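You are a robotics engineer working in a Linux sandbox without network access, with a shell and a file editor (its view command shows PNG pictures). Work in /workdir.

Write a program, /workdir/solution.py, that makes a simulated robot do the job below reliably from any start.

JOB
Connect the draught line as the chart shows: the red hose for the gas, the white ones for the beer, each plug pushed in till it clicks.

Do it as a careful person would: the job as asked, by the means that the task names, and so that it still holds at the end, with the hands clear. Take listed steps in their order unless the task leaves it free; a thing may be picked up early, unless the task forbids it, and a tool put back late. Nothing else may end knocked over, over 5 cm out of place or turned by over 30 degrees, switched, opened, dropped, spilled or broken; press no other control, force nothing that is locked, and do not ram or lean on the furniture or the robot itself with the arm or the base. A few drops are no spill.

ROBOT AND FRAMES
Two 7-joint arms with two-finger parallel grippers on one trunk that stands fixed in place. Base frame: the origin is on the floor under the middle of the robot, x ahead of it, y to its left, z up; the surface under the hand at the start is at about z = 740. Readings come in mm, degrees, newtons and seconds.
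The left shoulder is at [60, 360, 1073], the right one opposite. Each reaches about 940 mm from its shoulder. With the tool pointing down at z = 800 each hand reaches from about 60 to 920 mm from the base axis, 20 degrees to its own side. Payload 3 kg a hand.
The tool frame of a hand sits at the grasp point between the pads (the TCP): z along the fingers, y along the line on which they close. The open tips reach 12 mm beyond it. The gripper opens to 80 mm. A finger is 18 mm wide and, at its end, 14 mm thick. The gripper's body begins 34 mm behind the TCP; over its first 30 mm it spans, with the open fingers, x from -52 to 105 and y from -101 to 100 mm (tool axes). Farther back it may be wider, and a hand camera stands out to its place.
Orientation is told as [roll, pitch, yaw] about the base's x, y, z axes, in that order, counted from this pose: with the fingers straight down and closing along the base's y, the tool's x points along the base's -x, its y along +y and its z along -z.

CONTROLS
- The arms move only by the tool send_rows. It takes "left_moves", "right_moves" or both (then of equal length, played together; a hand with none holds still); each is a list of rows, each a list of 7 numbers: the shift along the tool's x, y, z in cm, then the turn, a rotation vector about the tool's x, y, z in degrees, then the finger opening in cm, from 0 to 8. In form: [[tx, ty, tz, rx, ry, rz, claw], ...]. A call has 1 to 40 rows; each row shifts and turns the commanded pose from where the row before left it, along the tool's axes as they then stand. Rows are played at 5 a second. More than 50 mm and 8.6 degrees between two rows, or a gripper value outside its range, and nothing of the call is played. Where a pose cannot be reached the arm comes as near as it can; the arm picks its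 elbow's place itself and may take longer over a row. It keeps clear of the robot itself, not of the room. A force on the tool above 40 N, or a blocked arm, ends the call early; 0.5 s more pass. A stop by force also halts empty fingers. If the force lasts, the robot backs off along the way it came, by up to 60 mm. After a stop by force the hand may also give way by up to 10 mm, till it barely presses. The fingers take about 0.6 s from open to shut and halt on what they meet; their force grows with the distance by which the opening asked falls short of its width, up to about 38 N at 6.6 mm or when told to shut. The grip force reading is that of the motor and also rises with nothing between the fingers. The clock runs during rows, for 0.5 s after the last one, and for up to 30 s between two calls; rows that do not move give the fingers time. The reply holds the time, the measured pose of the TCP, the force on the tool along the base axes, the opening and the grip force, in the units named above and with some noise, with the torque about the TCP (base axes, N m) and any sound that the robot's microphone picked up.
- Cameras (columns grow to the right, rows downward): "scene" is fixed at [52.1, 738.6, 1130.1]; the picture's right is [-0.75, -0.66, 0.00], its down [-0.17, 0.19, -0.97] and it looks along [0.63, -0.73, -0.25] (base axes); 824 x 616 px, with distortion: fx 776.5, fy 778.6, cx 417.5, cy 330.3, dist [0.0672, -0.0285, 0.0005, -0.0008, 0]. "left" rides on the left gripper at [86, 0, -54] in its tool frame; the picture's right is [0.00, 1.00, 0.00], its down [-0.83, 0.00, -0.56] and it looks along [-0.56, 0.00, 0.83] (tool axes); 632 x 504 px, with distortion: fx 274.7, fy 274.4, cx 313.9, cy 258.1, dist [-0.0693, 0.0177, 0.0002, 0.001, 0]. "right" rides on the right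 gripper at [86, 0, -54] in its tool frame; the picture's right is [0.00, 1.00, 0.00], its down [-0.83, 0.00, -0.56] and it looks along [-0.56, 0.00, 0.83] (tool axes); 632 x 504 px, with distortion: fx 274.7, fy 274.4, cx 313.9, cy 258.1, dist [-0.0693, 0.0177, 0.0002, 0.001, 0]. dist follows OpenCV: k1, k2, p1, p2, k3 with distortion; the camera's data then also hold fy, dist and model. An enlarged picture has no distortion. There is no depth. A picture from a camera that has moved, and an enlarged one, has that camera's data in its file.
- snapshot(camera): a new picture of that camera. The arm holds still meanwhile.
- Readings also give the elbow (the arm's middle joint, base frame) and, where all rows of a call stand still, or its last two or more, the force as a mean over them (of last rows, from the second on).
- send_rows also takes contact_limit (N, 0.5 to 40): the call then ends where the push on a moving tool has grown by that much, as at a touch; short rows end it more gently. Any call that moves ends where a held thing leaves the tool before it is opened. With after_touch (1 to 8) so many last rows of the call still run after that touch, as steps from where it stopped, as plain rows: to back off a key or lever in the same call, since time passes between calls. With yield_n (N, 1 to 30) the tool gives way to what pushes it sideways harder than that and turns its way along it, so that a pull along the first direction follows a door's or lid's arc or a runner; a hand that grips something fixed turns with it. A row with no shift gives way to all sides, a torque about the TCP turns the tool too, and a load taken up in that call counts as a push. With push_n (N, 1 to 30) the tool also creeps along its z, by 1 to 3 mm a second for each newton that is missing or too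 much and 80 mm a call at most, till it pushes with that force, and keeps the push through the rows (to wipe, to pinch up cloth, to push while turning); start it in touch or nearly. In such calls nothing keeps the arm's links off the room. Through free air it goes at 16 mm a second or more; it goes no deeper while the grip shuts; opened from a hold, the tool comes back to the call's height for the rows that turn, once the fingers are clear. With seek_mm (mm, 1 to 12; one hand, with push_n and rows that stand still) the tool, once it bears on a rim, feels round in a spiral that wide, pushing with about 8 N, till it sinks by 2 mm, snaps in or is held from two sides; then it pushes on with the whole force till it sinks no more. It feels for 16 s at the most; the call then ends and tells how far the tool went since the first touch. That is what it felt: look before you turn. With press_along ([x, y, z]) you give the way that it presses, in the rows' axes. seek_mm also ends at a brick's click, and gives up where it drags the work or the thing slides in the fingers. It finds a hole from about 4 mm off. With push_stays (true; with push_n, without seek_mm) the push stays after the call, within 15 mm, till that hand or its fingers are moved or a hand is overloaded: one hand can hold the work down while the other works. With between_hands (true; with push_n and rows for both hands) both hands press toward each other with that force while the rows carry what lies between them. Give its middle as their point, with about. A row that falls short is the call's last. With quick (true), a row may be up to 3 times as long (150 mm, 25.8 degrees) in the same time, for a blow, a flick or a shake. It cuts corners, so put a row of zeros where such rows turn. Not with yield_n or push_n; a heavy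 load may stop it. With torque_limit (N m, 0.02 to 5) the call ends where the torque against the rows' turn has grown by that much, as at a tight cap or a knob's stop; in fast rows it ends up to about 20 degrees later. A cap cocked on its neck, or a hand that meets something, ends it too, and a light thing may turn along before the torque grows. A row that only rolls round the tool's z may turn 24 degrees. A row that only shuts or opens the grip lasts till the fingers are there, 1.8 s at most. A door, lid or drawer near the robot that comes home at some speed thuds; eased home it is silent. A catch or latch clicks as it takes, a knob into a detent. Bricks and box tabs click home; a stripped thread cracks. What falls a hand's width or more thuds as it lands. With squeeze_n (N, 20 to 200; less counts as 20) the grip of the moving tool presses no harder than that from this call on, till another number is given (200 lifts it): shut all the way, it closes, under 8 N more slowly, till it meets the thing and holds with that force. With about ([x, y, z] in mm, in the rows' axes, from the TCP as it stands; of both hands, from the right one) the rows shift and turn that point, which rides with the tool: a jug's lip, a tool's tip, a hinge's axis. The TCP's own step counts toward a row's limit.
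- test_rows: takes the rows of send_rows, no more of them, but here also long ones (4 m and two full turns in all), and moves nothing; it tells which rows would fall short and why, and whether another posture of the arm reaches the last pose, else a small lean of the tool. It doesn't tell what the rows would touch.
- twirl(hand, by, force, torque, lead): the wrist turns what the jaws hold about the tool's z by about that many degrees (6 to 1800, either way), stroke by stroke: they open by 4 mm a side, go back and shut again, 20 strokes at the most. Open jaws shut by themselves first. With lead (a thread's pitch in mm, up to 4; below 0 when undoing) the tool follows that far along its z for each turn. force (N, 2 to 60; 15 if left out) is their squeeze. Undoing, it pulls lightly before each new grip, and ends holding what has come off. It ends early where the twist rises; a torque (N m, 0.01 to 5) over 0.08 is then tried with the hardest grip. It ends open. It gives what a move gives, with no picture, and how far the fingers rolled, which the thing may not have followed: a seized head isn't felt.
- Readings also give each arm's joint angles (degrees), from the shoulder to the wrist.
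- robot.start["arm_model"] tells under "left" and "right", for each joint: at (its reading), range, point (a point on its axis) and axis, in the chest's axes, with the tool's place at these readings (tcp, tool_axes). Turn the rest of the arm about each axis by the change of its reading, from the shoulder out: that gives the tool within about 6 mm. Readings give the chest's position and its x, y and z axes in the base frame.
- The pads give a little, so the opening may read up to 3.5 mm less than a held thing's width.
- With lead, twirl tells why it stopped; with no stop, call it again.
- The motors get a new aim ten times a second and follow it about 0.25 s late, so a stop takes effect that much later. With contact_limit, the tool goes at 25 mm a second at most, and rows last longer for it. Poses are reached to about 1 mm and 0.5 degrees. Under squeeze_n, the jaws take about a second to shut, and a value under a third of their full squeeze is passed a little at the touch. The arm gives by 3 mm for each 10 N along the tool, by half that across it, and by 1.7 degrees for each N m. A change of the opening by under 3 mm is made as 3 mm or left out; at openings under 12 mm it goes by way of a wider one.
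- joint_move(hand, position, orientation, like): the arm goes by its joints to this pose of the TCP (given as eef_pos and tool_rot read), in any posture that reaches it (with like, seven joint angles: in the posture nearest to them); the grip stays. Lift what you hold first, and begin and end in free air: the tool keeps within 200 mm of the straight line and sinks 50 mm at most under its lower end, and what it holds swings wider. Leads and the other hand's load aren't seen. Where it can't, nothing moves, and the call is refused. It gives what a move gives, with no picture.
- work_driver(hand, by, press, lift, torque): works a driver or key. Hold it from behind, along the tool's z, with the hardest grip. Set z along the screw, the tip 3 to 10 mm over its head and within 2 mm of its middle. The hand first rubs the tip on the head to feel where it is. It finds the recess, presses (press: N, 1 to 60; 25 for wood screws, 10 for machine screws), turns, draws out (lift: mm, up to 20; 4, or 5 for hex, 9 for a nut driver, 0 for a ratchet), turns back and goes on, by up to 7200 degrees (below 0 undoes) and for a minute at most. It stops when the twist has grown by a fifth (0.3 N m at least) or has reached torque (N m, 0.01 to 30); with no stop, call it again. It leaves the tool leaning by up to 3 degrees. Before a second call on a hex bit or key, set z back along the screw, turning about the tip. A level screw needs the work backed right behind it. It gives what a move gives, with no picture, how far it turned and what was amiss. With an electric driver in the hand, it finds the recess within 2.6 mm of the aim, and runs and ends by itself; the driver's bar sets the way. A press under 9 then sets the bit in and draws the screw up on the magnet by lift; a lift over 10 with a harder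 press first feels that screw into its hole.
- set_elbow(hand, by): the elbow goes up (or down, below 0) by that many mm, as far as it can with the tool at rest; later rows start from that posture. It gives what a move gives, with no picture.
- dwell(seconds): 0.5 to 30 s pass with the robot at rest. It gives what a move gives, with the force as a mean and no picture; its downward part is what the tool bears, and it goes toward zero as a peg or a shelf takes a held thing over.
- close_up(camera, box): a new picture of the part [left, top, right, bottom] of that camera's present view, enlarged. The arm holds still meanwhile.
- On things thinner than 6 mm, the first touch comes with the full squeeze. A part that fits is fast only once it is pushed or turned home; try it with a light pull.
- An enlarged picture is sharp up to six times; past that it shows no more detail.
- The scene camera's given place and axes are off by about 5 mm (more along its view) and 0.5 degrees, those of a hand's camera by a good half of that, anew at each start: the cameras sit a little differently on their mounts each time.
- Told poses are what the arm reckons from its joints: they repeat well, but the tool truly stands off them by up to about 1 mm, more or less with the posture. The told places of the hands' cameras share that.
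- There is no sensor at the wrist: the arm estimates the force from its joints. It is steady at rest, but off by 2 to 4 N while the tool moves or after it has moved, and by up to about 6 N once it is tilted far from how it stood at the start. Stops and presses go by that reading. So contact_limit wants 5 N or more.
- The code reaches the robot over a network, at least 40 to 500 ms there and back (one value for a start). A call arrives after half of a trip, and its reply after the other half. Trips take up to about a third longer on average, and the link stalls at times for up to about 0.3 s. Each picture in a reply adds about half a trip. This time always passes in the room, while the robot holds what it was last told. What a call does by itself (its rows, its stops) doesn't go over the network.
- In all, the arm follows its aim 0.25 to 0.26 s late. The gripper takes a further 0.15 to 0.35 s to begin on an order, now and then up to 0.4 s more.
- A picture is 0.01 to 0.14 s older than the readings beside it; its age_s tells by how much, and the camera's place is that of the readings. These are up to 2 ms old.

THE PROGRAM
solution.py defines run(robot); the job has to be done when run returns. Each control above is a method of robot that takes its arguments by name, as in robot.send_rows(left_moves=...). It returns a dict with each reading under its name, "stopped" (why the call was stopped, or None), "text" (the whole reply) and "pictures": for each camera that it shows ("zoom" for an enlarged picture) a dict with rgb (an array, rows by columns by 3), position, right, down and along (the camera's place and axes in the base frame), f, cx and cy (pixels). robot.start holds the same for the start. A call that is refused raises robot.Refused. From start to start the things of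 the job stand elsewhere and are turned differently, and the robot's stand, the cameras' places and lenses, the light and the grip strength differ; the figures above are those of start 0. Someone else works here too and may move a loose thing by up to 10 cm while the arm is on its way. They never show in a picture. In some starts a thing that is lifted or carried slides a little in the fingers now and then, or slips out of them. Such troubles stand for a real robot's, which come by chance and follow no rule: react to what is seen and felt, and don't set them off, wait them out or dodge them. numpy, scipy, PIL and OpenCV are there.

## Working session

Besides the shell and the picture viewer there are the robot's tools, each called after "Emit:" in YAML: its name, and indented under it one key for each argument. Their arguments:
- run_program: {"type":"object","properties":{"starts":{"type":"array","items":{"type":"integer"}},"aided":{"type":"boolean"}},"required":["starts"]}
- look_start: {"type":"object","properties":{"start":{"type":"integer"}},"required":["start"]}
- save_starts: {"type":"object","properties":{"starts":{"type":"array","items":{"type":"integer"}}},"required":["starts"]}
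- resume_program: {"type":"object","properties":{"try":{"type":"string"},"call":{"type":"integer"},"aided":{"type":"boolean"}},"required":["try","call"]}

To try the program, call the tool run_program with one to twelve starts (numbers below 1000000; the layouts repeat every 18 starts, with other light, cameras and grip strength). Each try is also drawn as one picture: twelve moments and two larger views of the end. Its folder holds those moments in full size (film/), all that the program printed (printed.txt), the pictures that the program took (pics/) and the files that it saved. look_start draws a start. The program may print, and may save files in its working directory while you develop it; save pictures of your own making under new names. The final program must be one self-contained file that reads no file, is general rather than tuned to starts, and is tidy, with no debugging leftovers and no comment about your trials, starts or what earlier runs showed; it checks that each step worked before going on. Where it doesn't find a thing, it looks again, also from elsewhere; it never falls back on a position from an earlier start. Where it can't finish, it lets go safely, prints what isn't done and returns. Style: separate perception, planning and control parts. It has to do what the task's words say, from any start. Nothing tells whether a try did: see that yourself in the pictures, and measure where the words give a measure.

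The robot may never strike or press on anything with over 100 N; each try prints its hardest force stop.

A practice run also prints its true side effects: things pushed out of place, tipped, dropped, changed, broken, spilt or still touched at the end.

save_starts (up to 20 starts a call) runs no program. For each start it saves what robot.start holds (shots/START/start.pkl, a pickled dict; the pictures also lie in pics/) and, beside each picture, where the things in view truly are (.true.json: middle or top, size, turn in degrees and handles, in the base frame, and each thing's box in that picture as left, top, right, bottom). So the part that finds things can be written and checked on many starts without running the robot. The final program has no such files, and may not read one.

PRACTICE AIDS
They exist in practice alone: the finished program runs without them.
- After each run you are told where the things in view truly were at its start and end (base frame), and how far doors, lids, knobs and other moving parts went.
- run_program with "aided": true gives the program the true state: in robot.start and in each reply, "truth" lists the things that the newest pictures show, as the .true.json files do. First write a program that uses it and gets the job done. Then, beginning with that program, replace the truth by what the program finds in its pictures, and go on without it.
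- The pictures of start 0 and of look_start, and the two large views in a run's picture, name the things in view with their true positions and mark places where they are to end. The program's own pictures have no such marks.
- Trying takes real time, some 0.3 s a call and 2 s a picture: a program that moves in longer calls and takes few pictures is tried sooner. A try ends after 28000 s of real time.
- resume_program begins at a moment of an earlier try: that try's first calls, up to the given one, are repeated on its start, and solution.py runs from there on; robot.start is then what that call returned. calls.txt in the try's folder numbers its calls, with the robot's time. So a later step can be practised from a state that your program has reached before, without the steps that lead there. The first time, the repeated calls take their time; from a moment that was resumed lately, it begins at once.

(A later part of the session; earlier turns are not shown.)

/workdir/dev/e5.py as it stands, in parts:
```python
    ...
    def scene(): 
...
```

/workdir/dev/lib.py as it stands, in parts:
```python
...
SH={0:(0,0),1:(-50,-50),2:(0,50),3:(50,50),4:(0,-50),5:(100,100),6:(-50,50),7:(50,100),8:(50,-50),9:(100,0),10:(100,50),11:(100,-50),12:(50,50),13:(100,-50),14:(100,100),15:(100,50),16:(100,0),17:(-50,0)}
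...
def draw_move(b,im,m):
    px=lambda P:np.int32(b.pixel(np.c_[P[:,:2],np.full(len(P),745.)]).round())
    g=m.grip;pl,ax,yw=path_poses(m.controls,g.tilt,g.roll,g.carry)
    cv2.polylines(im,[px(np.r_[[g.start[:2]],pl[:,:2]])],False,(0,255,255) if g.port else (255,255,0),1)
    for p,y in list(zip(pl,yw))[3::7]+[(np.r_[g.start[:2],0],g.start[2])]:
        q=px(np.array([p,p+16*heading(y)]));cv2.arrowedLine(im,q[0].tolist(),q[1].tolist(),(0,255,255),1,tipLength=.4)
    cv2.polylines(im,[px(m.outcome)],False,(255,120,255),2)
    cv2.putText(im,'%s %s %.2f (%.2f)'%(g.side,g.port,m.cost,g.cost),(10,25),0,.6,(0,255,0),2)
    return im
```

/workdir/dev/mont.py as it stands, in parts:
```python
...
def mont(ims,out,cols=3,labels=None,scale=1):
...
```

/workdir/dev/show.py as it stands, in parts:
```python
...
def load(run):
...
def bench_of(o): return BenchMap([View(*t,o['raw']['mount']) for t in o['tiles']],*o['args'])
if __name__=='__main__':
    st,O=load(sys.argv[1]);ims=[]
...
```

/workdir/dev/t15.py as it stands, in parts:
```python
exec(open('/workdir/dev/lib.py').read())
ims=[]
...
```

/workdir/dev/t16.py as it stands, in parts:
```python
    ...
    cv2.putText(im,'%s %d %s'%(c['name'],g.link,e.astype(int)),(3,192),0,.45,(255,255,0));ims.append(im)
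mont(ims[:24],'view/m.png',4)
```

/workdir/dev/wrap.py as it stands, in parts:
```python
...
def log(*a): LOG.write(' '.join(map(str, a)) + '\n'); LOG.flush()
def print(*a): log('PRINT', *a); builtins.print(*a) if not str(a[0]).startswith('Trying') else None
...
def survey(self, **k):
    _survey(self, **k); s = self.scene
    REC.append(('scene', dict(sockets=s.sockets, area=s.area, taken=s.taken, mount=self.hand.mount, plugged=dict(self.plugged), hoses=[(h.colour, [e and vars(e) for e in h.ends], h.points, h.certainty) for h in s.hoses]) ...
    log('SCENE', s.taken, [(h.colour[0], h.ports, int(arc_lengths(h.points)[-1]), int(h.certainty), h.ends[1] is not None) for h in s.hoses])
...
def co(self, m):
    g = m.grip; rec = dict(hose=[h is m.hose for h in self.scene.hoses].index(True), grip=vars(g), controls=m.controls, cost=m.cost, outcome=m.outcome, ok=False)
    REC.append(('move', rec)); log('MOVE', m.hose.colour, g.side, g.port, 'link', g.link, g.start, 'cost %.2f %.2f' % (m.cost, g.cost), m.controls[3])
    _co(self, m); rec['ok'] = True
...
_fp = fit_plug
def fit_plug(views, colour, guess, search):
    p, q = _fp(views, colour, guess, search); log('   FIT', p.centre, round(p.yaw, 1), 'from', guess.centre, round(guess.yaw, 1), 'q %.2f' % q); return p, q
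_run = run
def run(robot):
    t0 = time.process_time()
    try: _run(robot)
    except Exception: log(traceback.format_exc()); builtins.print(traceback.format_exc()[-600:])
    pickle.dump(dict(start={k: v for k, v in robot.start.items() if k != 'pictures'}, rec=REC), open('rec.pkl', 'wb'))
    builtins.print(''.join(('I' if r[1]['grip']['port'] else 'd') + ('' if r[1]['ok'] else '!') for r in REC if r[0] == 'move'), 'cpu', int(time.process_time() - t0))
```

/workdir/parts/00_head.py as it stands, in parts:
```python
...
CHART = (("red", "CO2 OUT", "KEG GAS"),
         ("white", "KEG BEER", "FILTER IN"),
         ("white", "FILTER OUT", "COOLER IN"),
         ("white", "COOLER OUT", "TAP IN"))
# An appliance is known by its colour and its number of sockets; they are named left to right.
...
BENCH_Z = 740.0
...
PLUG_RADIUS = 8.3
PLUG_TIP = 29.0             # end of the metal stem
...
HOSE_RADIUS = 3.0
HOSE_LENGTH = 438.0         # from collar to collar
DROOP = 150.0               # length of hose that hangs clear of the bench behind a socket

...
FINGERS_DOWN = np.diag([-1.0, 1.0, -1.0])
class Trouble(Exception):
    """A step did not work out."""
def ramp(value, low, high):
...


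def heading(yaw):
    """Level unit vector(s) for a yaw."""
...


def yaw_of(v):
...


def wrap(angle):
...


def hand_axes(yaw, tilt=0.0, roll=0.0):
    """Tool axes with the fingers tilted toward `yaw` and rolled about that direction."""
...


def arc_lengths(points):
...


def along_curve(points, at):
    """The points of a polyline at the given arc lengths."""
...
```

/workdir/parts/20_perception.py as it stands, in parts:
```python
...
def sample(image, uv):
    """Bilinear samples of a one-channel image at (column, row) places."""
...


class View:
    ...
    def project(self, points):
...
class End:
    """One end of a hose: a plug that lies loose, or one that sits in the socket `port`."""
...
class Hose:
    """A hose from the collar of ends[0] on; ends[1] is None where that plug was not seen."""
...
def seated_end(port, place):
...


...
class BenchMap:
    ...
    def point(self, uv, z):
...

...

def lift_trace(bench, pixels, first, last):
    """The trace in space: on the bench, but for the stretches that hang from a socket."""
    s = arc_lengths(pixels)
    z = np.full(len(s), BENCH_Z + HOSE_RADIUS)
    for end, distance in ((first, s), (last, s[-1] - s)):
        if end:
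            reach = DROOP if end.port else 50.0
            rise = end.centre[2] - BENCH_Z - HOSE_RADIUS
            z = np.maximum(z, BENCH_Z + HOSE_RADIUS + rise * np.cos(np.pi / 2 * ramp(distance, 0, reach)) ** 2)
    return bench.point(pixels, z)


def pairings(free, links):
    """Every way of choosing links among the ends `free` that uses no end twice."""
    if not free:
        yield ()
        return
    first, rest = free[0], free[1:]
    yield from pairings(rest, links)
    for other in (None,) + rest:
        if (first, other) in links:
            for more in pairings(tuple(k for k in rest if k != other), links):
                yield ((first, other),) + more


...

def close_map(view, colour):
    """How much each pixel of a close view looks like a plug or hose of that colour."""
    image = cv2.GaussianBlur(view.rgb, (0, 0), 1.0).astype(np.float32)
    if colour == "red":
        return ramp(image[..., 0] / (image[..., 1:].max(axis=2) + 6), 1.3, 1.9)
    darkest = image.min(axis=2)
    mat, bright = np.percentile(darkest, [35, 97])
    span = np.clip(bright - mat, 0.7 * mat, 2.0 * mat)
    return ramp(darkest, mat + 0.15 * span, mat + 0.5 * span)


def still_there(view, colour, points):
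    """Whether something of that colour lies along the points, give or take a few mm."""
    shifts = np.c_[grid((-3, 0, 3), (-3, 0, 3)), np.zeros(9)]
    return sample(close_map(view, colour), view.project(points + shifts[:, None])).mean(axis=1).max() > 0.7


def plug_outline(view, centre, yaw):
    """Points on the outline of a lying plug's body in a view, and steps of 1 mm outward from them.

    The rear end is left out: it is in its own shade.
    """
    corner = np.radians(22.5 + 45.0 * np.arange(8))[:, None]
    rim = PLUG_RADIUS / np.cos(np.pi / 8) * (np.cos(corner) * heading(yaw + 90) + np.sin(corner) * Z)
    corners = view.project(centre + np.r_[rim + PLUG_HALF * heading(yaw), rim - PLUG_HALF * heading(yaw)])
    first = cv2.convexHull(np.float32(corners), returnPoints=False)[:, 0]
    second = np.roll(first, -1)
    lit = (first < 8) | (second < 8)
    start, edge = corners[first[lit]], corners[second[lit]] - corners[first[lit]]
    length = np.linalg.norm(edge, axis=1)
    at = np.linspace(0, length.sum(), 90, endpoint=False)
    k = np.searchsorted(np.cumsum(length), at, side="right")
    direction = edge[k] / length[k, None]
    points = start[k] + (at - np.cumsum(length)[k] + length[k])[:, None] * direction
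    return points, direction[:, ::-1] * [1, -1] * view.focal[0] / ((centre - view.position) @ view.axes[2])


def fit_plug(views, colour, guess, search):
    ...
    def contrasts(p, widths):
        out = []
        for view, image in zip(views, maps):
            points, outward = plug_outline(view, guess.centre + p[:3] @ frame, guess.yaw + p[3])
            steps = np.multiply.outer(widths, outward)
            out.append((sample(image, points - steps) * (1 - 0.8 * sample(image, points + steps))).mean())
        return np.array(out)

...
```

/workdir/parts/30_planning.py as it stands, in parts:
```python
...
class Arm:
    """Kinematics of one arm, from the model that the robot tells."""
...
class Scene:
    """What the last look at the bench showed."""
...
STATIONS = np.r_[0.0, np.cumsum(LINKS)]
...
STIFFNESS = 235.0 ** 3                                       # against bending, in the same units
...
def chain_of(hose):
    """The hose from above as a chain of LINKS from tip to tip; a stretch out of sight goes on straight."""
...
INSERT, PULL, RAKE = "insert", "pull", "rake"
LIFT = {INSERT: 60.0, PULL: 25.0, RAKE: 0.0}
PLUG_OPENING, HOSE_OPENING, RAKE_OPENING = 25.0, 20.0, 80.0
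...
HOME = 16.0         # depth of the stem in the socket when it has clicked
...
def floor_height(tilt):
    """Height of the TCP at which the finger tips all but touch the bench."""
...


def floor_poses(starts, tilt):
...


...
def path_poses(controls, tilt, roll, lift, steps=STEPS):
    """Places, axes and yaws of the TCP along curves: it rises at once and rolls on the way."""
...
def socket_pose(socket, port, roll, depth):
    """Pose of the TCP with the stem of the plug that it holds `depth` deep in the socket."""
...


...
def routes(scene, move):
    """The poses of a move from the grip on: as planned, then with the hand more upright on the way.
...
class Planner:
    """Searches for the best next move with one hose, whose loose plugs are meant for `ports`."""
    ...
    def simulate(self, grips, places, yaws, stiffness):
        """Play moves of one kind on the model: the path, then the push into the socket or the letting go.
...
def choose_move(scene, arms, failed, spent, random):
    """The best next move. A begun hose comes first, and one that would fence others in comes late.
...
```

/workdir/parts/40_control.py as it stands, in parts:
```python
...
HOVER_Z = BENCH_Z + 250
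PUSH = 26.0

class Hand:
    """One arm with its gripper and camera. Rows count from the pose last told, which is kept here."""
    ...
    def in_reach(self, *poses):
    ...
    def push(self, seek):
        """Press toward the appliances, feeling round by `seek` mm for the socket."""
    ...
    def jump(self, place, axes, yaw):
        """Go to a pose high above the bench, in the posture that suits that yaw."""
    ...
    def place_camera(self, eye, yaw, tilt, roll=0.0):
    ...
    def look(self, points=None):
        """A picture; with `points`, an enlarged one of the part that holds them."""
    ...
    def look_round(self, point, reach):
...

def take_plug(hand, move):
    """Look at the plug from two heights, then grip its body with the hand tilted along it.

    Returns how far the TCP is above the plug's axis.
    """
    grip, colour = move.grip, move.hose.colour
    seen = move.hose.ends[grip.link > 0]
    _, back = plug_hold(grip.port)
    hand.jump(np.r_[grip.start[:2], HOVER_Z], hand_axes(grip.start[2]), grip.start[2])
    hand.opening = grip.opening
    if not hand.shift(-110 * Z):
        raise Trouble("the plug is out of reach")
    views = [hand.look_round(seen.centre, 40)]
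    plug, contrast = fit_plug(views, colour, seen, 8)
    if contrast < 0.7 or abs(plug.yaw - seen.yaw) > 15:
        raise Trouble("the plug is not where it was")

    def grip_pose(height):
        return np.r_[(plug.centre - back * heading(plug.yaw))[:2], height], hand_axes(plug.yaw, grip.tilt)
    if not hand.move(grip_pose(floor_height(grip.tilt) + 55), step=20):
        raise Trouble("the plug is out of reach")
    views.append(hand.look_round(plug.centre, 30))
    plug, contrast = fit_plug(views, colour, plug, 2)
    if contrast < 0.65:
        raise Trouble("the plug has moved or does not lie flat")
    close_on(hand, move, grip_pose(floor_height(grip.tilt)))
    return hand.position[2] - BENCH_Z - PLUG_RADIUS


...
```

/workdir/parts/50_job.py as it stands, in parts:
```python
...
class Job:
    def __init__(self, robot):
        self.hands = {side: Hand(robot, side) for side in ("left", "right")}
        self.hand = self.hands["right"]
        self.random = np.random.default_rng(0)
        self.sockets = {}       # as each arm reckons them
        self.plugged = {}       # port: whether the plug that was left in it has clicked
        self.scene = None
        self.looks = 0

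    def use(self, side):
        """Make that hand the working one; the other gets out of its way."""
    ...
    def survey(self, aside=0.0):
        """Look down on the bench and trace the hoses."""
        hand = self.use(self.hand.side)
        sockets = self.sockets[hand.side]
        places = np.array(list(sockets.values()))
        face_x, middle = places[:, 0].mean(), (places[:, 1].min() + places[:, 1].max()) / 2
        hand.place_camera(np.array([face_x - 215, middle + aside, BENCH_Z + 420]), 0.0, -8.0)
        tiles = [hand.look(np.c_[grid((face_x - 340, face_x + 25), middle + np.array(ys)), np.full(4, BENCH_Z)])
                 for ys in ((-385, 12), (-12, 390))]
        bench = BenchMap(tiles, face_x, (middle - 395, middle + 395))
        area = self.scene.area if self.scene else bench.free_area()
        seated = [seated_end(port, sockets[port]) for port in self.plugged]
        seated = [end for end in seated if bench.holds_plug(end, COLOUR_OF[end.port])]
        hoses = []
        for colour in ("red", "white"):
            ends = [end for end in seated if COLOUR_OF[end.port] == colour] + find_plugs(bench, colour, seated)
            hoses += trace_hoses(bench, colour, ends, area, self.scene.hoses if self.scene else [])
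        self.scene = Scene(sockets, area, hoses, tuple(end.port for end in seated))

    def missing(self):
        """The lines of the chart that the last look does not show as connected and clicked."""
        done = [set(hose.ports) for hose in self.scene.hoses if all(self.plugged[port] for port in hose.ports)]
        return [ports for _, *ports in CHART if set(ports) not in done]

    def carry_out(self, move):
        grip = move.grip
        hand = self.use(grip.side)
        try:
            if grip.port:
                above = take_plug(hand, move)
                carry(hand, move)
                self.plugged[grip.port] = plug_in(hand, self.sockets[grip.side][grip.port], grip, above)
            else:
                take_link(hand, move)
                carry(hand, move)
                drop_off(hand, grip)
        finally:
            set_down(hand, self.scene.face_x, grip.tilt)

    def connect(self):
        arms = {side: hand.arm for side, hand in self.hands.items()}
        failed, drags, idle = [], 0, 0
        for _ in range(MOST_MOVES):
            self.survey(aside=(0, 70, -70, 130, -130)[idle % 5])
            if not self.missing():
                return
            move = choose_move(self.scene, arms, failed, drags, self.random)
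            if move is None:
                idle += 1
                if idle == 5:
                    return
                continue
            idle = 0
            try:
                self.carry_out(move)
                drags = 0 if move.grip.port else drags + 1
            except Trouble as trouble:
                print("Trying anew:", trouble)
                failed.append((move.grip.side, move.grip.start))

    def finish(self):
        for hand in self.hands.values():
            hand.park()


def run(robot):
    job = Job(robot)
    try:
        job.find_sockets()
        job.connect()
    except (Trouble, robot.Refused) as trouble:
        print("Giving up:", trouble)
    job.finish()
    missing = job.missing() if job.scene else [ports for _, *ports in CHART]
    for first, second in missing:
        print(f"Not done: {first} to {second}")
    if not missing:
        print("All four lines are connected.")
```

```bash
cd /workdir && python3 - <<'E'
p='/workdir/parts/20_perception.py';s=open(p).read()
a=s.index("def close_map(");b=s.index("def plug_outline(")
s=s[:a]+'''def close_map(view, colour):
    """How white or how red each pixel of a close view is, on a scale on which shade is a mere offset."""
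    image = np.log(cv2.GaussianBlur(view.rgb, (0, 0), 1.0).astype(np.float32) + 6)
    return image[..., 0] - image[..., 1:].max(axis=2) if colour == "red" else image.min(axis=2)


def stands_out(image, inside, outside):
    """How clearly (0 to 1) the pixels `inside` stand out from those `outside`."""
    return np.tanh(np.maximum(sample(image, inside) - sample(image, outside), 0) / 0.22)


def find_stretch(view, colour, place, yaw):
    """How far to the left of `place` a stretch of hose with that yaw runs, and how clearly (0 to 1)."""
    image, shifts = close_map(view, colour), np.arange(-14, 14.1, 1.0)
    points = place + np.outer(np.linspace(-9, 9, 7), heading(yaw)) + shifts[:, None, None] * heading(yaw + 90)
    scores = np.min([stands_out(image, view.project(points + side * 1.5), view.project(points + side * 8))
                     for side in (heading(yaw + 90), heading(yaw - 90))], axis=0).mean(axis=1)
    best = np.argmax(ndimage.uniform_filter1d(scores, 3) - np.abs(shifts) / 100)
    return shifts[best], scores[best]


'''+s[b:]
s=s.replace("out.append((sample(image, points - steps) * (1 - 0.8 * sample(image, points + steps))).mean())","out.append(stands_out(image, points - steps, points + steps).mean())")
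a=s.index("def lift_trace(");b=s.index("def pairings(")
s=s[:a]+'''def lift_trace(bench, pixels, first, last):
    """The trace in space: a loose hose lies on the bench, and a stiff one slopes down from a socket."""
    s = arc_lengths(pixels)
    z = np.full(len(s), BENCH_Z + HOSE_RADIUS)
    for end, distance in ((first, s), (last, s[-1] - s)):
        if end:
            reach = DROOP if end.port else 50.0
            rise = end.centre[2] - BENCH_Z - HOSE_RADIUS
            z = np.maximum(z, BENCH_Z + HOSE_RADIUS + rise * np.cos(np.pi / 2 * ramp(distance, 0, reach)) ** 2)
    return bench.point(pixels, z)


'''+s[b:]
open(p,'w').write(s)
p='/workdir/parts/00_head.py';s=open(p).read()
s=s.replace("DROOP = 150.0 ","DROOP = 330.0 ")
open(p,'w').write(s)

p='/workdir/parts/40_control.py';s=open(p).read()
a=s.index("def take_plug(")
s=s[:a]+'''def hover(hand, grip, height):
    """Bring the upright, open hand over the place of a grip."""
    hand.jump(np.r_[grip.start[:2], HOVER_Z], hand_axes(grip.start[2]), grip.start[2])
    hand.opening = grip.opening
    if not hand.shift((BENCH_Z + height - HOVER_Z) * Z):
        raise Trouble("the place is out of reach")


def aim_at_plug(hand, move):
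    """Look at the plug from two heights; returns the pose in which to grip its body."""
    grip, colour = move.grip, move.hose.colour
    seen = move.hose.ends[grip.link > 0]

    def grip_pose(plug):
        middle = plug.centre - grip.back * heading(plug.yaw)
        return floor_poses(np.r_[middle[:2], grip.start[2] + wrap(plug.yaw - seen.yaw)], grip.tilt)

    hover(hand, grip, 140)
    views = [hand.look_round(seen.centre, 40)]
    plug, contrast = fit_plug(views, colour, seen, 8)
    if contrast < 0.7 or abs(plug.yaw - seen.yaw) > 15:
        raise Trouble("the plug is not where it was")
    place, axes = grip_pose(plug)
    if not hand.move((place + 55 * Z, axes), step=20):
        raise Trouble("the plug is out of reach")
    views.append(hand.look_round(plug.centre, 30))
    plug, contrast = fit_plug(views, colour, plug, 2)
    if contrast < 0.55:
        raise Trouble("the plug has moved or does not lie flat")
    return grip_pose(plug)


def aim_at_stretch(hand, move):
    """Look along the stretch of hose from close by; returns the pose in which to grip it."""
    grip = move.grip
    hover(hand, grip, 80)
    spot = move.hose.points[np.linalg.norm(move.hose.points[:, :2] - grip.start[:2], axis=1).argmin()]
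    spot = np.r_[grip.start[:2], spot[2]]
    shift, contrast = find_stretch(hand.look_round(spot, 35), move.hose.colour, spot, grip.start[2])
    if contrast < 0.6:
        raise Trouble("the hose is not where it was")
    place, axes = floor_poses(grip.start, 0.0)
    return place + shift * heading(grip.start[2] + 90), axes


def lower(hand, place, axes):
    """Lower the open fingers to the bench."""
    hand.move((np.r_[place[:2], place[2] + 50], axes), step=20)
    if not hand.move((place, axes), step=10, contact_limit=9) and hand.position[2] > place[2] + 1.5:
        raise Trouble("the fingers met something")


def close_on(hand, grip):
    hand.grip(0.0)
    if not grip.on_plug and hand.width < 2:     # the hose may hang higher than the pads reach
        hand.grip(grip.opening)
        hand.shift(20 * Z)
        hand.grip(0.0)
    check_hold(hand, grip)


def check_hold(hand, grip):
    wanted = 2 * (PLUG_RADIUS if grip.on_plug else HOSE_RADIUS)
    if not wanted - 3.5 < hand.width < wanted + 2.5:
        raise Trouble(f"the fingers are {hand.width:.0f} mm apart, not {wanted:.0f}")


def pick_route(hand, scene, move, first):
    """A route for the move that the arm can play, at best one that leaves the wrist unwound."""
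    grip, ending, proof = move.grip, [], []
    if grip.kind == INSERT:
        place, axes = socket_pose(scene.sockets[grip.port], grip.port, grip.roll, HOME + 4)
        ending, proof = [(place, axes)], [(place - 60 * X, axes), (place - 60 * X + 40 * Z, FINGERS_DOWN)]
    for extra in (ending + proof, ending):
        for route in routes(scene, move):
            if hand.in_reach(first, *route, *extra):
                return route
    raise Trouble("the move is out of reach")


def carry(hand, route):
    if not hand.move(*route, step=18, turn=7, contact_limit=14):
        raise Trouble("the hose has caught on something")


def plug_in(hand, socket, grip, too_high):
    """Push the plug in hand into the socket till it clicks; the hand holds it `too_high` by so much."""
    def pose(depth):
        place, axes = socket_pose(socket, grip.port, grip.roll, depth)
        return place + too_high * Z, axes

    hand.clicked = False
    for seek in (5, 9):
        hand.move(pose(-20), step=15, contact_limit=20)
        hand.move(pose(-3), step=10, contact_limit=8)
        check_hold(hand, grip)
        hand.push(seek)
        if not hand.clicked and hand.position[0] > pose(6)[0][0]:
            hand.shift((pose(HOME + 9)[0][0] - hand.position[0]) * X, step=1.2, contact_limit=34)
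        if hand.clicked:
            hand.grip(PLUG_OPENING)
            hand.shift(-50 * hand.axes[:, 2], step=15)
            return
    raise Trouble("the plug does not click")


def let_go(hand, face_x, grip):
    """Put down what the hand still holds, clear of the appliances, and rise."""
    if hand.opening == 0:
        if hand.width > 2 and hand.position[2] > floor_height(grip.tilt) + 10:
            if grip.kind == INSERT:
                hand.shift(min(face_x - 130 - hand.position[0], 0.0) * X, step=15, contact_limit=20)
                hand.move((hand.aim[0], hand_axes(yaw_of(hand.axes[:, 1]) - 90, grip.tilt)), contact_limit=20)
            hand.shift((floor_height(grip.tilt) + 3 - hand.aim[0][2]) * Z, step=10, contact_limit=8)
        hand.grip(grip.opening)
    hand.rise()
'''
s=s.replace("PUSH = 26.0","PUSH = 28.0")
open(p,'w').write(s)

p='/workdir/parts/50_job.py';s=open(p).read()
s=s.replace("""        self.plugged = {}       # port: whether the plug that was left in it has clicked
        self.scene = None
        self.looks = 0
""","""        self.clicked = []       # the ports in which a plug has clicked
        self.scene = None
""")
s=s.replace("for port in self.plugged]","for port in self.clicked]")
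a=s.index("    def missing(");b=s.index("    def finish(")
s=s[:a]+'''    def missing(self):
        """The lines of the chart that the last look does not show as connected."""
        done = [set(hose.ports) for hose in self.scene.hoses] if self.scene else []
        return [ports for _, *ports in CHART if set(ports) not in done]

    def carry_out(self, move):
        grip = move.grip
        hand = self.use(grip.side)
        try:
            if grip.kind == RAKE:
                hover(hand, grip, 80)
                place, axes = floor_poses(grip.start, grip.tilt)
            else:
                place, axes = aim_at_plug(hand, move) if grip.on_plug else aim_at_stretch(hand, move)
            route = pick_route(hand, self.scene, move, (place, axes))
            lower(hand, place, axes)
            too_high = hand.position[2] - place[2]
            if grip.kind != RAKE:
                close_on(hand, grip)
            carry(hand, route)
            if grip.kind == INSERT:
                plug_in(hand, self.sockets[grip.side][grip.port], grip, too_high)
                self.clicked = [port for port in self.clicked if port != grip.port] + [grip.port]
        finally:
            let_go(hand, self.scene.face_x, grip)

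    def connect(self):
        arms = {side: hand.arm for side, hand in self.hands.items()}
        failed, spent, idle = [], Counter(), 0
        for _ in range(MOST_MOVES):
            self.survey(aside=(0, 70, -70, 130, -130)[idle])
            if not self.missing():
                return
            move = choose_move(self.scene, arms, failed, spent, self.random)
            idle = 0 if move else idle + 1
            if idle == 5:
                return
            if move:
                spent.update(move.ports)
                try:
                    self.carry_out(move)
                except Trouble as trouble:
                    print("Trying anew:", trouble)
                    failed.append((move.grip.side, move.grip.start))
                else:
                    if move.grip.kind == INSERT:
                        spent.clear()

'''+s[b:]
s=s.replace("""    missing = job.missing() if job.scene else [ports for _, *ports in CHART]
""","""    missing = job.missing()
""")
open(p,'w').write(s)

p='/workdir/dev/wrap.py';s=open(p).read()
s=s.replace("plugged=dict(self.plugged)","plugged=list(self.clicked)")
s=s.replace("log('MOVE', m.hose.colour, g.side, g.port,","log('MOVE', g.kind, m.hose.colour, g.side, g.port,")
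s=s.replace("('I' if r[1]['grip']['port'] else 'd')","dict(insert='I',pull='p',rake='r')[r[1]['grip']['kind']]")
s=s.replace("p, q = _fp(views, colour, guess, search);","p, q = _fp(views, colour, guess, search); REC.append(('fit', [(v.picture, v.tool_position, v.tool_axes) for v in views[-1:]], colour, vars(guess), vars(p), q));")
s=s.replace("_run = run","""_fs = find_stretch
def find_stretch(view, colour, place, yaw):
    r = _fs(view, colour, place, yaw); log('   STRETCH', place, r); REC.append(('stretch', (view.picture, view.tool_position, view.tool_axes), colour, place, yaw)); return r
_ir = Hand.in_reach
def ir(self, *p):
    r = _ir(self, *p); log('   TEST', len(p), r); return r
Hand.in_reach = ir
MOST_MOVES = 24
_run = run""")
open(p,'w').write(s)
p='/workdir/dev/lib.py';s=open(p).read()
s=s.replace("g.roll,g.carry)","g.roll,LIFT[g.kind])").replace("'%s %s %.2f (%.2f)'%(g.side,g.port,","'%s %s %.2f (%.2f)'%(g.side,g.port or g.kind,")
open(p,'w').write(s)
E
cat > dev/stereo.py <<'E'

_sv2 = Job.survey
def sv2(self, **k):
    _sv2(self, **k)
    if self.scene.taken and len(self.scene.taken) != getattr(self, 'n_st', 0):
        self.n_st = len(self.scene.taken); h = self.hand; s = self.scene; y = s.sockets['COOLER IN'][1]
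        V = []
        for dy in (-200, 150):
            h.place_camera(np.array([s.face_x - 330, y + dy, BENCH_Z + 330]), 0.0, 0.0); v = h.look(); V.append((v.picture, v.tool_position, v.tool_axes))
        REC.append(('stereo', V))
Job.survey = sv2
E
sed -n 1,200p parts/50_job.py | sed -n 10,30p
cat > dev/sim.py <<'E'
# closed loop of the planner on its own model, from the true plug places of the saved starts
exec(open('/workdir/dev/lib.py').read())
SOCK=dict(zip(("CO2 OUT","KEG GAS","KEG BEER","COOLER IN","COOLER OUT","FILTER IN","FILTER OUT","TAP IN"),(300,199,151,37,-27,-126,-174,-270)))
def hose_from(colour,ch,ports,sockets):
    ends=[]
    for k,(tip,tail) in enumerate(((ch[0],ch[1]),(ch[-1],ch[-2]))):
        yaw=yaw_of(tip-tail)
        ends.append(seated_end(ports[k],sockets[ports[k]]) if ports[k] else End(np.r_[tip-PLUG_TIP*heading(yaw)[:2],748.3],yaw))
    P=along_curve(ch[1:-1],np.linspace(0,438,100));s=arc_lengths(P);z=np.full(100,743.)
    for e,d in zip(ends,(s,s[-1]-s)):
        if e.port: z=np.maximum(z,743+49*np.cos(np.pi/2*ramp(d,0,DROOP))**2)
    return Hose(colour,tuple(ends),np.c_[P,z],50.)
def u_chain(mid,yaw):
    s=STATIONS-STATIONS[-1]/2;r=28;a=np.clip(s/r,-np.pi/2,np.pi/2);rest=np.maximum(np.abs(s)-r*np.pi/2,0)
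    P=np.c_[-r*np.cos(a)+rest,r*np.sin(a)];P[:,0]-=P[0,0]-PLUG_TIP
    return mid+P[:,:1]*heading(yaw)[:2]+P[:,1:]*heading(yaw+90)[:2]
def layout(seed):
    R=np.random.default_rng(seed);dx,dy=SH[seed%18];off=np.array([dx,dy])
    S={p:np.array([690.+dx,y+dy,792.5]) for p,y in SOCK.items()};H=[]
    for col,x,y,yaw in(('red',598,110,-90),('white',482,110,-90),('white',603,-60,90),('white',484,-60,90)):
        while True:
            ch=u_chain(np.array([x+R.uniform(-32,35),y+R.uniform(-65,65)]),yaw+R.uniform(-30,30))
            if ch[:,0].max()<682 and ch[:,0].min()>402 and ch[:,1].min()>-335 and ch[:,1].max()<372 and all(cKDTree(chain_of(h)[[0,1,-2,-1]]-off).query(ch[[0,1,-2,-1]])[0].min()>25 for h in H): break
        H.append(hose_from(col,ch+off,(None,None),S))
    return Scene(S,(402+dx,-325+dy,377+dy),H,())
def picture(sc,m,k):
    fx=sc.face_x;y0=sc.sockets['COOLER IN'][1]
    im=np.full((185,380,3),40,np.uint8);px=lambda P:np.int32(np.c_[200-(P[:,1]-y0)/2,20+(fx-P[:,0])/2])
    cv2.polylines(im,[px(np.array([[fx,sc.area[1]],[sc.area[0],sc.area[1]],[sc.area[0],sc.area[2]],[fx,sc.area[2]]]))],True,(90,90,90))
    for h in sc.hoses:
        c=chain_of(h);col=(60,60,255) if h.colour=='red' else (230,230,230);cv2.polylines(im,[px(c)],False,col,1)
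        for a,b in((c[0],c[1]),(c[-1],c[-2])): cv2.polylines(im,[px(np.array([a+(b-a)*.35,a+(b-a)*.75]))],False,col,5)
    if m:
        g=m.grip;cv2.polylines(im,[px(path_poses(m.controls,0,0,0)[0])],False,(0,255,255),1);cv2.circle(im,px(g.start[None])[0].tolist(),3,(0,255,255),-1);cv2.polylines(im,[px(m.outcome)],False,(255,100,255),1)
        cv2.putText(im,'%s %s %s %.1f(%.1f)'%(k,g.side[0],g.port or g.kind,m.cost,g.cost),(3,180),0,.45,(255,255,0))
    return im
def play(seed):
    st=pickle.load(open('/workdir/shots/0/start.pkl','rb'));arms={s:Arm(st,s) for s in('left','right')}
    sc=layout(seed);R=np.random.default_rng(seed);spent=Counter();ims=[];out='';t=time.time()
    for k in range(24):
        m=choose_move(sc,arms,[],spent,R);ims.append(picture(sc,m,k))
        if not m: break
        g=m.grip;spent.update(m.ports);out+=dict(insert='I',pull='p',rake='r')[g.kind]
        P=Planner(sc,m.hose,[],arms,[],R);pl,ax,yw=path_poses(m.controls[None],[g.tilt],[g.roll],LIFT[g.kind])
        ch=P.simulate([g],pl,yw,STIFFNESS*np.exp(R.normal(0,.3)))[0][-1,0]
        ports=[e.port for e in m.hose.ends];taken=sc.taken
        if g.port: ports[g.link>0]=g.port;taken+=(g.port,);spent.clear()
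        sc=Scene(sc.sockets,sc.area,[hose_from(h.colour,ch,ports,sc.sockets) if h is m.hose else h for h in sc.hoses],taken)
    print(seed,out,len(sc.taken),int(time.time()-t),flush=True);return ims
if __name__=='__main__':
    ims=[i for s in sys.argv[1:] for i in play(int(s))]
    mont(ims[:28],'view/m.png',4)
E
export OMP_NUM_THREADS=1; time python3 dev/sim.py 0
```

```text
ROW_LENGTH = 340.0          # roughly, from the filter to the middle of the other half of the row
MOST_MOVES = 50


class Job:
    def __init__(self, robot):
        self.hands = {side: Hand(robot, side) for side in ("left", "right")}
        self.hand = self.hands["right"]
        self.random = np.random.default_rng(0)
        self.sockets = {}       # as each arm reckons them
        self.clicked = []       # the ports in which a plug has clicked
        self.scene = None

    def use(self, side):
        """Make that hand the working one; the other gets out of its way."""
        self.hands["left" if side == "right" else "right"].park()
        self.hand = self.hands[side]
        self.hand.rise()
        return self.hand

    def find_sockets(self):
0 IIIpIIIII 8 7
real	0m7.647s
user	0m7.439s
sys	0m0.092s
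```

View /workdir/view/m.png

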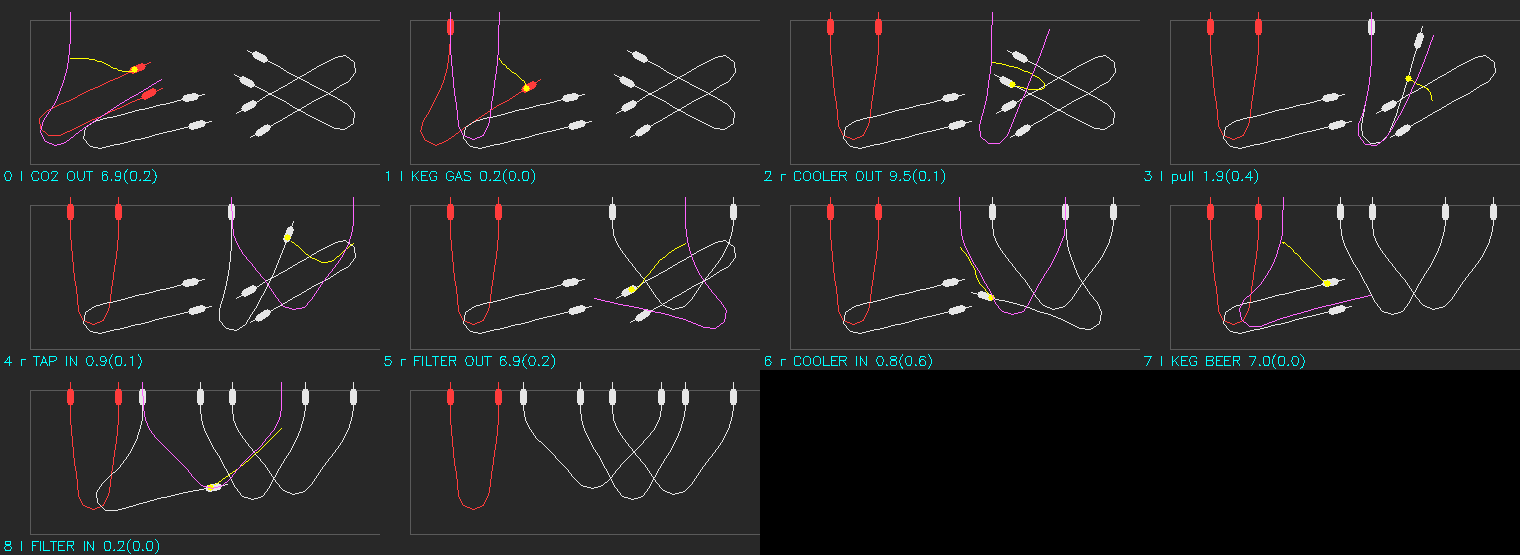

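```bash
cd /workdir && export OMP_NUM_THREADS=1; (python3 dev/sim.py $(seq 1 15) > /tmp/a.txt 2>&1 & python3 dev/sim.py $(seq 16 30) > /tmp/b.txt 2>&1; wait); cat /tmp/a.txt /tmp/b.txt
```

```text
1 pIIIIIpIrpII 8 11
2 rIIrIIIIII 8 10
3 pIIpIIIIII 8 10
4 pIIIpIIIII 8 13
5 pIpIpIIIIpIpI 8 22
6 pIIpIIpIIII 8 18
7 pIIIIrIIII 8 13
8 pppIIIIIIpII 8 12
9 IpIIIIIpII 8 17
10 pIIpIpIIIII 8 19
11 IIIIrIIII 8 13
12 pIIIIIIpII 8 15
13 pIIpIpIIIpII 8 16
14 pIIpIIIIII 8 13
15 pIIIIpIIII 8 13
16 pIIIIpIIIpI 8 16
17 pIIpIIpIIII 8 17
18 pIIIIIIpII 8 21
19 rIpIIIpIIpII 8 24
20 IpIIIIIpII 8 15
21 pIpIIIpIIII 8 17
22 pIpIIIpIIII 8 15
23 pIIpIIIpIpII 8 20
24 ppIIIIIIpII 8 12
25 pIIpIIIIpII 8 14
26 ppIIIIIIpIpI 8 14
27 pIIIpIIIII 8 16
28 pIIpIIIIpII 8 14
29 pIIpIIIIpII 8 21
30 pIIIIIIrpII 8 12
```

```bash
cd /workdir && wc -l parts/*.py dev/*.py && cat parts/00_head.py && cat dev/build.sh && cat dev/wrap.py dev/stereo.py
```

```text
    84 parts/00_head.py
   520 parts/20_perception.py
   631 parts/30_planning.py
   241 parts/40_control.py
   142 parts/50_job.py
    58 dev/base.py
    27 dev/cal.py
    32 dev/cam.py
    27 dev/e1.py
    21 dev/e2.py
    20 dev/e3.py
    34 dev/e4.py
    34 dev/e5.py
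    54 dev/e6.py
    28 dev/kin.py
    28 dev/lib.py
    13 dev/mont.py
    23 dev/show.py
    52 dev/sim.py
    11 dev/stereo.py
    19 dev/t1.py
    14 dev/t10.py
    12 dev/t11.py
    17 dev/t12.py
     9 dev/t13.py
     7 dev/t14.py
    13 dev/t15.py
    17 dev/t16.py
    16 dev/t2.py
    13 dev/t3.py
    22 dev/t4.py
    52 dev/t5.py
    13 dev/t6.py
    29 dev/t7.py
    25 dev/t8.py
    14 dev/t9.py
    48 dev/wrap.py
  2420 total
"""Connect the draught line as the chart on the wall shows.

Perception finds the sockets, the plugs and the run of each hose with the hand cameras.
Planning picks the next plug to push in, or a hose to pull clear, with a model of the hand
and of a hose that slides on the bench. Control carries that out and checks it.
Lengths are in mm and angles in degrees, in the base frame, unless said otherwise.
"""
import copy
import itertools
from collections import Counter
from dataclasses import dataclass, replace

import cv2
import numpy as np
from scipy import ndimage, optimize
from scipy.spatial import cKDTree
from scipy.spatial.transform import Rotation

CHART = (("red", "CO2 OUT", "KEG GAS"),
         ("white", "KEG BEER", "FILTER IN"),
         ("white", "FILTER OUT", "COOLER IN"),
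         ("white", "COOLER OUT", "TAP IN"))
# An appliance is known by its colour and its number of sockets; they are named left to right.
PORTS = {("black", 1): ("CO2 OUT",),
         ("black", 2): ("KEG GAS", "KEG BEER"),
         ("red", 2): ("COOLER IN", "COOLER OUT"),
         ("blue", 2): ("FILTER IN", "FILTER OUT"),
         ("wood", 1): ("TAP IN",)}
COLOUR_OF = {port: colour for colour, *ports in CHART for port in ports}
MATE_OF = {a: b for _, *ports in CHART for a, b in (ports, ports[::-1])}

BENCH_Z = 740.0
RING_RADII = (7.6, 11.0)    # the grey ring round a socket
# A plug is measured along its axis from the middle of its eight-sided body.
PLUG_HALF = 13.0            # half the body's length
PLUG_RADIUS = 8.3
PLUG_TIP = 29.0             # end of the metal stem
PLUG_TAIL = 24.0            # end of the collar, where the hose begins
HOSE_RADIUS = 3.0
HOSE_LENGTH = 438.0         # from collar to collar
DROOP = 330.0               # length of hose that hangs clear of the bench behind a socket

X, Y, Z = np.eye(3)
FINGERS_DOWN = np.diag([-1.0, 1.0, -1.0])


class Trouble(Exception):
    """A step did not work out."""


def ramp(value, low, high):
    return np.clip((value - low) / (high - low), 0.0, 1.0)


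def heading(yaw):
    """Level unit vector(s) for a yaw."""
    a = np.radians(yaw)
    return np.stack([np.cos(a), np.sin(a), np.zeros_like(a)], axis=-1)


def yaw_of(v):
    return np.degrees(np.arctan2(v[..., 1], v[..., 0]))


def wrap(angle):
    return (angle + 180.0) % 360.0 - 180.0


def hand_axes(yaw, tilt=0.0, roll=0.0):
    """Tool axes with the fingers tilted toward `yaw` and rolled about that direction."""
    angles = np.stack(np.broadcast_arrays(yaw, roll, np.negative(tilt)), axis=-1)
    turn = Rotation.from_euler("ZXY", angles.reshape(-1, 3), degrees=True).as_matrix()
    return turn.reshape(angles.shape + (3,)) @ FINGERS_DOWN


def arc_lengths(points):
    return np.r_[0.0, np.cumsum(np.linalg.norm(np.diff(points, axis=0), axis=1))]


def along_curve(points, at):
    """The points of a polyline at the given arc lengths."""
    s = arc_lengths(points)
    return np.stack([np.interp(at, s, c) for c in points.T], axis=-1)

cd /workdir; cat parts/*.py > solution.py; for f in "$@"; do cat dev/$f.py >> solution.py; done; python3 -c "import ast;ast.parse(open('solution.py').read())"


# ===== dev wrapper =====
import pickle, time, traceback, builtins
np.set_printoptions(precision=1, suppress=True, linewidth=200)
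LOG = open('log.txt', 'w'); REC = []
def log(*a): LOG.write(' '.join(map(str, a)) + '\n'); LOG.flush()
def print(*a): log('PRINT', *a); builtins.print(*a) if not str(a[0]).startswith('Trying') else None
_note = Hand.note
def note(self, r):
    _note(self, r)
    extra = [l for l in r['text'].split('\n') if not l.startswith(('t:', 'left_', 'right_', 'chest', 'left joints', 'right joints'))]
    log('  ', r.get('t'), self.side[0], self.position, r[self.side + '_tool_rot'], 'F', r[self.side + '_force'], 'w', self.width, 'J', [int(a) for a in r[self.side + '_joint angles']], *extra)
Hand.note = note
_BM = BenchMap.__init__
def bm(self, tiles, *a):
    _BM(self, tiles, *a); REC.append(('bench', [(t.picture, t.tool_position, t.tool_axes) for t in tiles], a))
BenchMap.__init__ = bm
_survey = Job.survey
def survey(self, **k):
    _survey(self, **k); s = self.scene
    REC.append(('scene', dict(sockets=s.sockets, area=s.area, taken=s.taken, mount=self.hand.mount, plugged=list(self.clicked), hoses=[(h.colour, [e and vars(e) for e in h.ends], h.points, h.certainty) for h in s.hoses])))
    log('SCENE', s.taken, [(h.colour[0], h.ports, int(arc_lengths(h.points)[-1]), int(h.certainty), h.ends[1] is not None) for h in s.hoses])
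Job.survey = survey
_co = Job.carry_out
def co(self, m):
    g = m.grip; rec = dict(hose=[h is m.hose for h in self.scene.hoses].index(True), grip=vars(g), controls=m.controls, cost=m.cost, outcome=m.outcome, ok=False)
    REC.append(('move', rec)); log('MOVE', g.kind, m.hose.colour, g.side, g.port, 'link', g.link, g.start, 'cost %.2f %.2f' % (m.cost, g.cost), m.controls[3])
    _co(self, m); rec['ok'] = True
Job.carry_out = co
_fp = fit_plug
def fit_plug(views, colour, guess, search):
    p, q = _fp(views, colour, guess, search); REC.append(('fit', [(v.picture, v.tool_position, v.tool_axes) for v in views[-1:]], colour, vars(guess), vars(p), q)); log('   FIT', p.centre, round(p.yaw, 1), 'from', guess.centre, round(guess.yaw, 1), 'q %.2f' % q); return p, q
_fs = find_stretch
def find_stretch(view, colour, place, yaw):
    r = _fs(view, colour, place, yaw); log('   STRETCH', place, r); REC.append(('stretch', (view.picture, view.tool_position, view.tool_axes), colour, place, yaw)); return r
_ir = Hand.in_reach
def ir(self, *p):
    r = _ir(self, *p); log('   TEST', len(p), r); return r
Hand.in_reach = ir
MOST_MOVES = 24
_run = run
def run(robot):
    t0 = time.process_time()
    try: _run(robot)
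    except Exception: log(traceback.format_exc()); builtins.print(traceback.format_exc()[-600:])
    pickle.dump(dict(start={k: v for k, v in robot.start.items() if k != 'pictures'}, rec=REC), open('rec.pkl', 'wb'))
    builtins.print(''.join(dict(insert='I',pull='p',rake='r')[r[1]['grip']['kind']] + ('' if r[1]['ok'] else '!') for r in REC if r[0] == 'move'), 'cpu', int(time.process_time() - t0))

_sv2 = Job.survey
def sv2(self, **k):
    _sv2(self, **k)
    if self.scene.taken and len(self.scene.taken) != getattr(self, 'n_st', 0):
        self.n_st = len(self.scene.taken); h = self.hand; s = self.scene; y = s.sockets['COOLER IN'][1]
        V = []
        for dy in (-200, 150):
            h.place_camera(np.array([s.face_x - 330, y + dy, BENCH_Z + 330]), 0.0, 0.0); v = h.look(); V.append((v.picture, v.tool_position, v.tool_axes))
        REC.append(('stereo', V))
Job.survey = sv2
```

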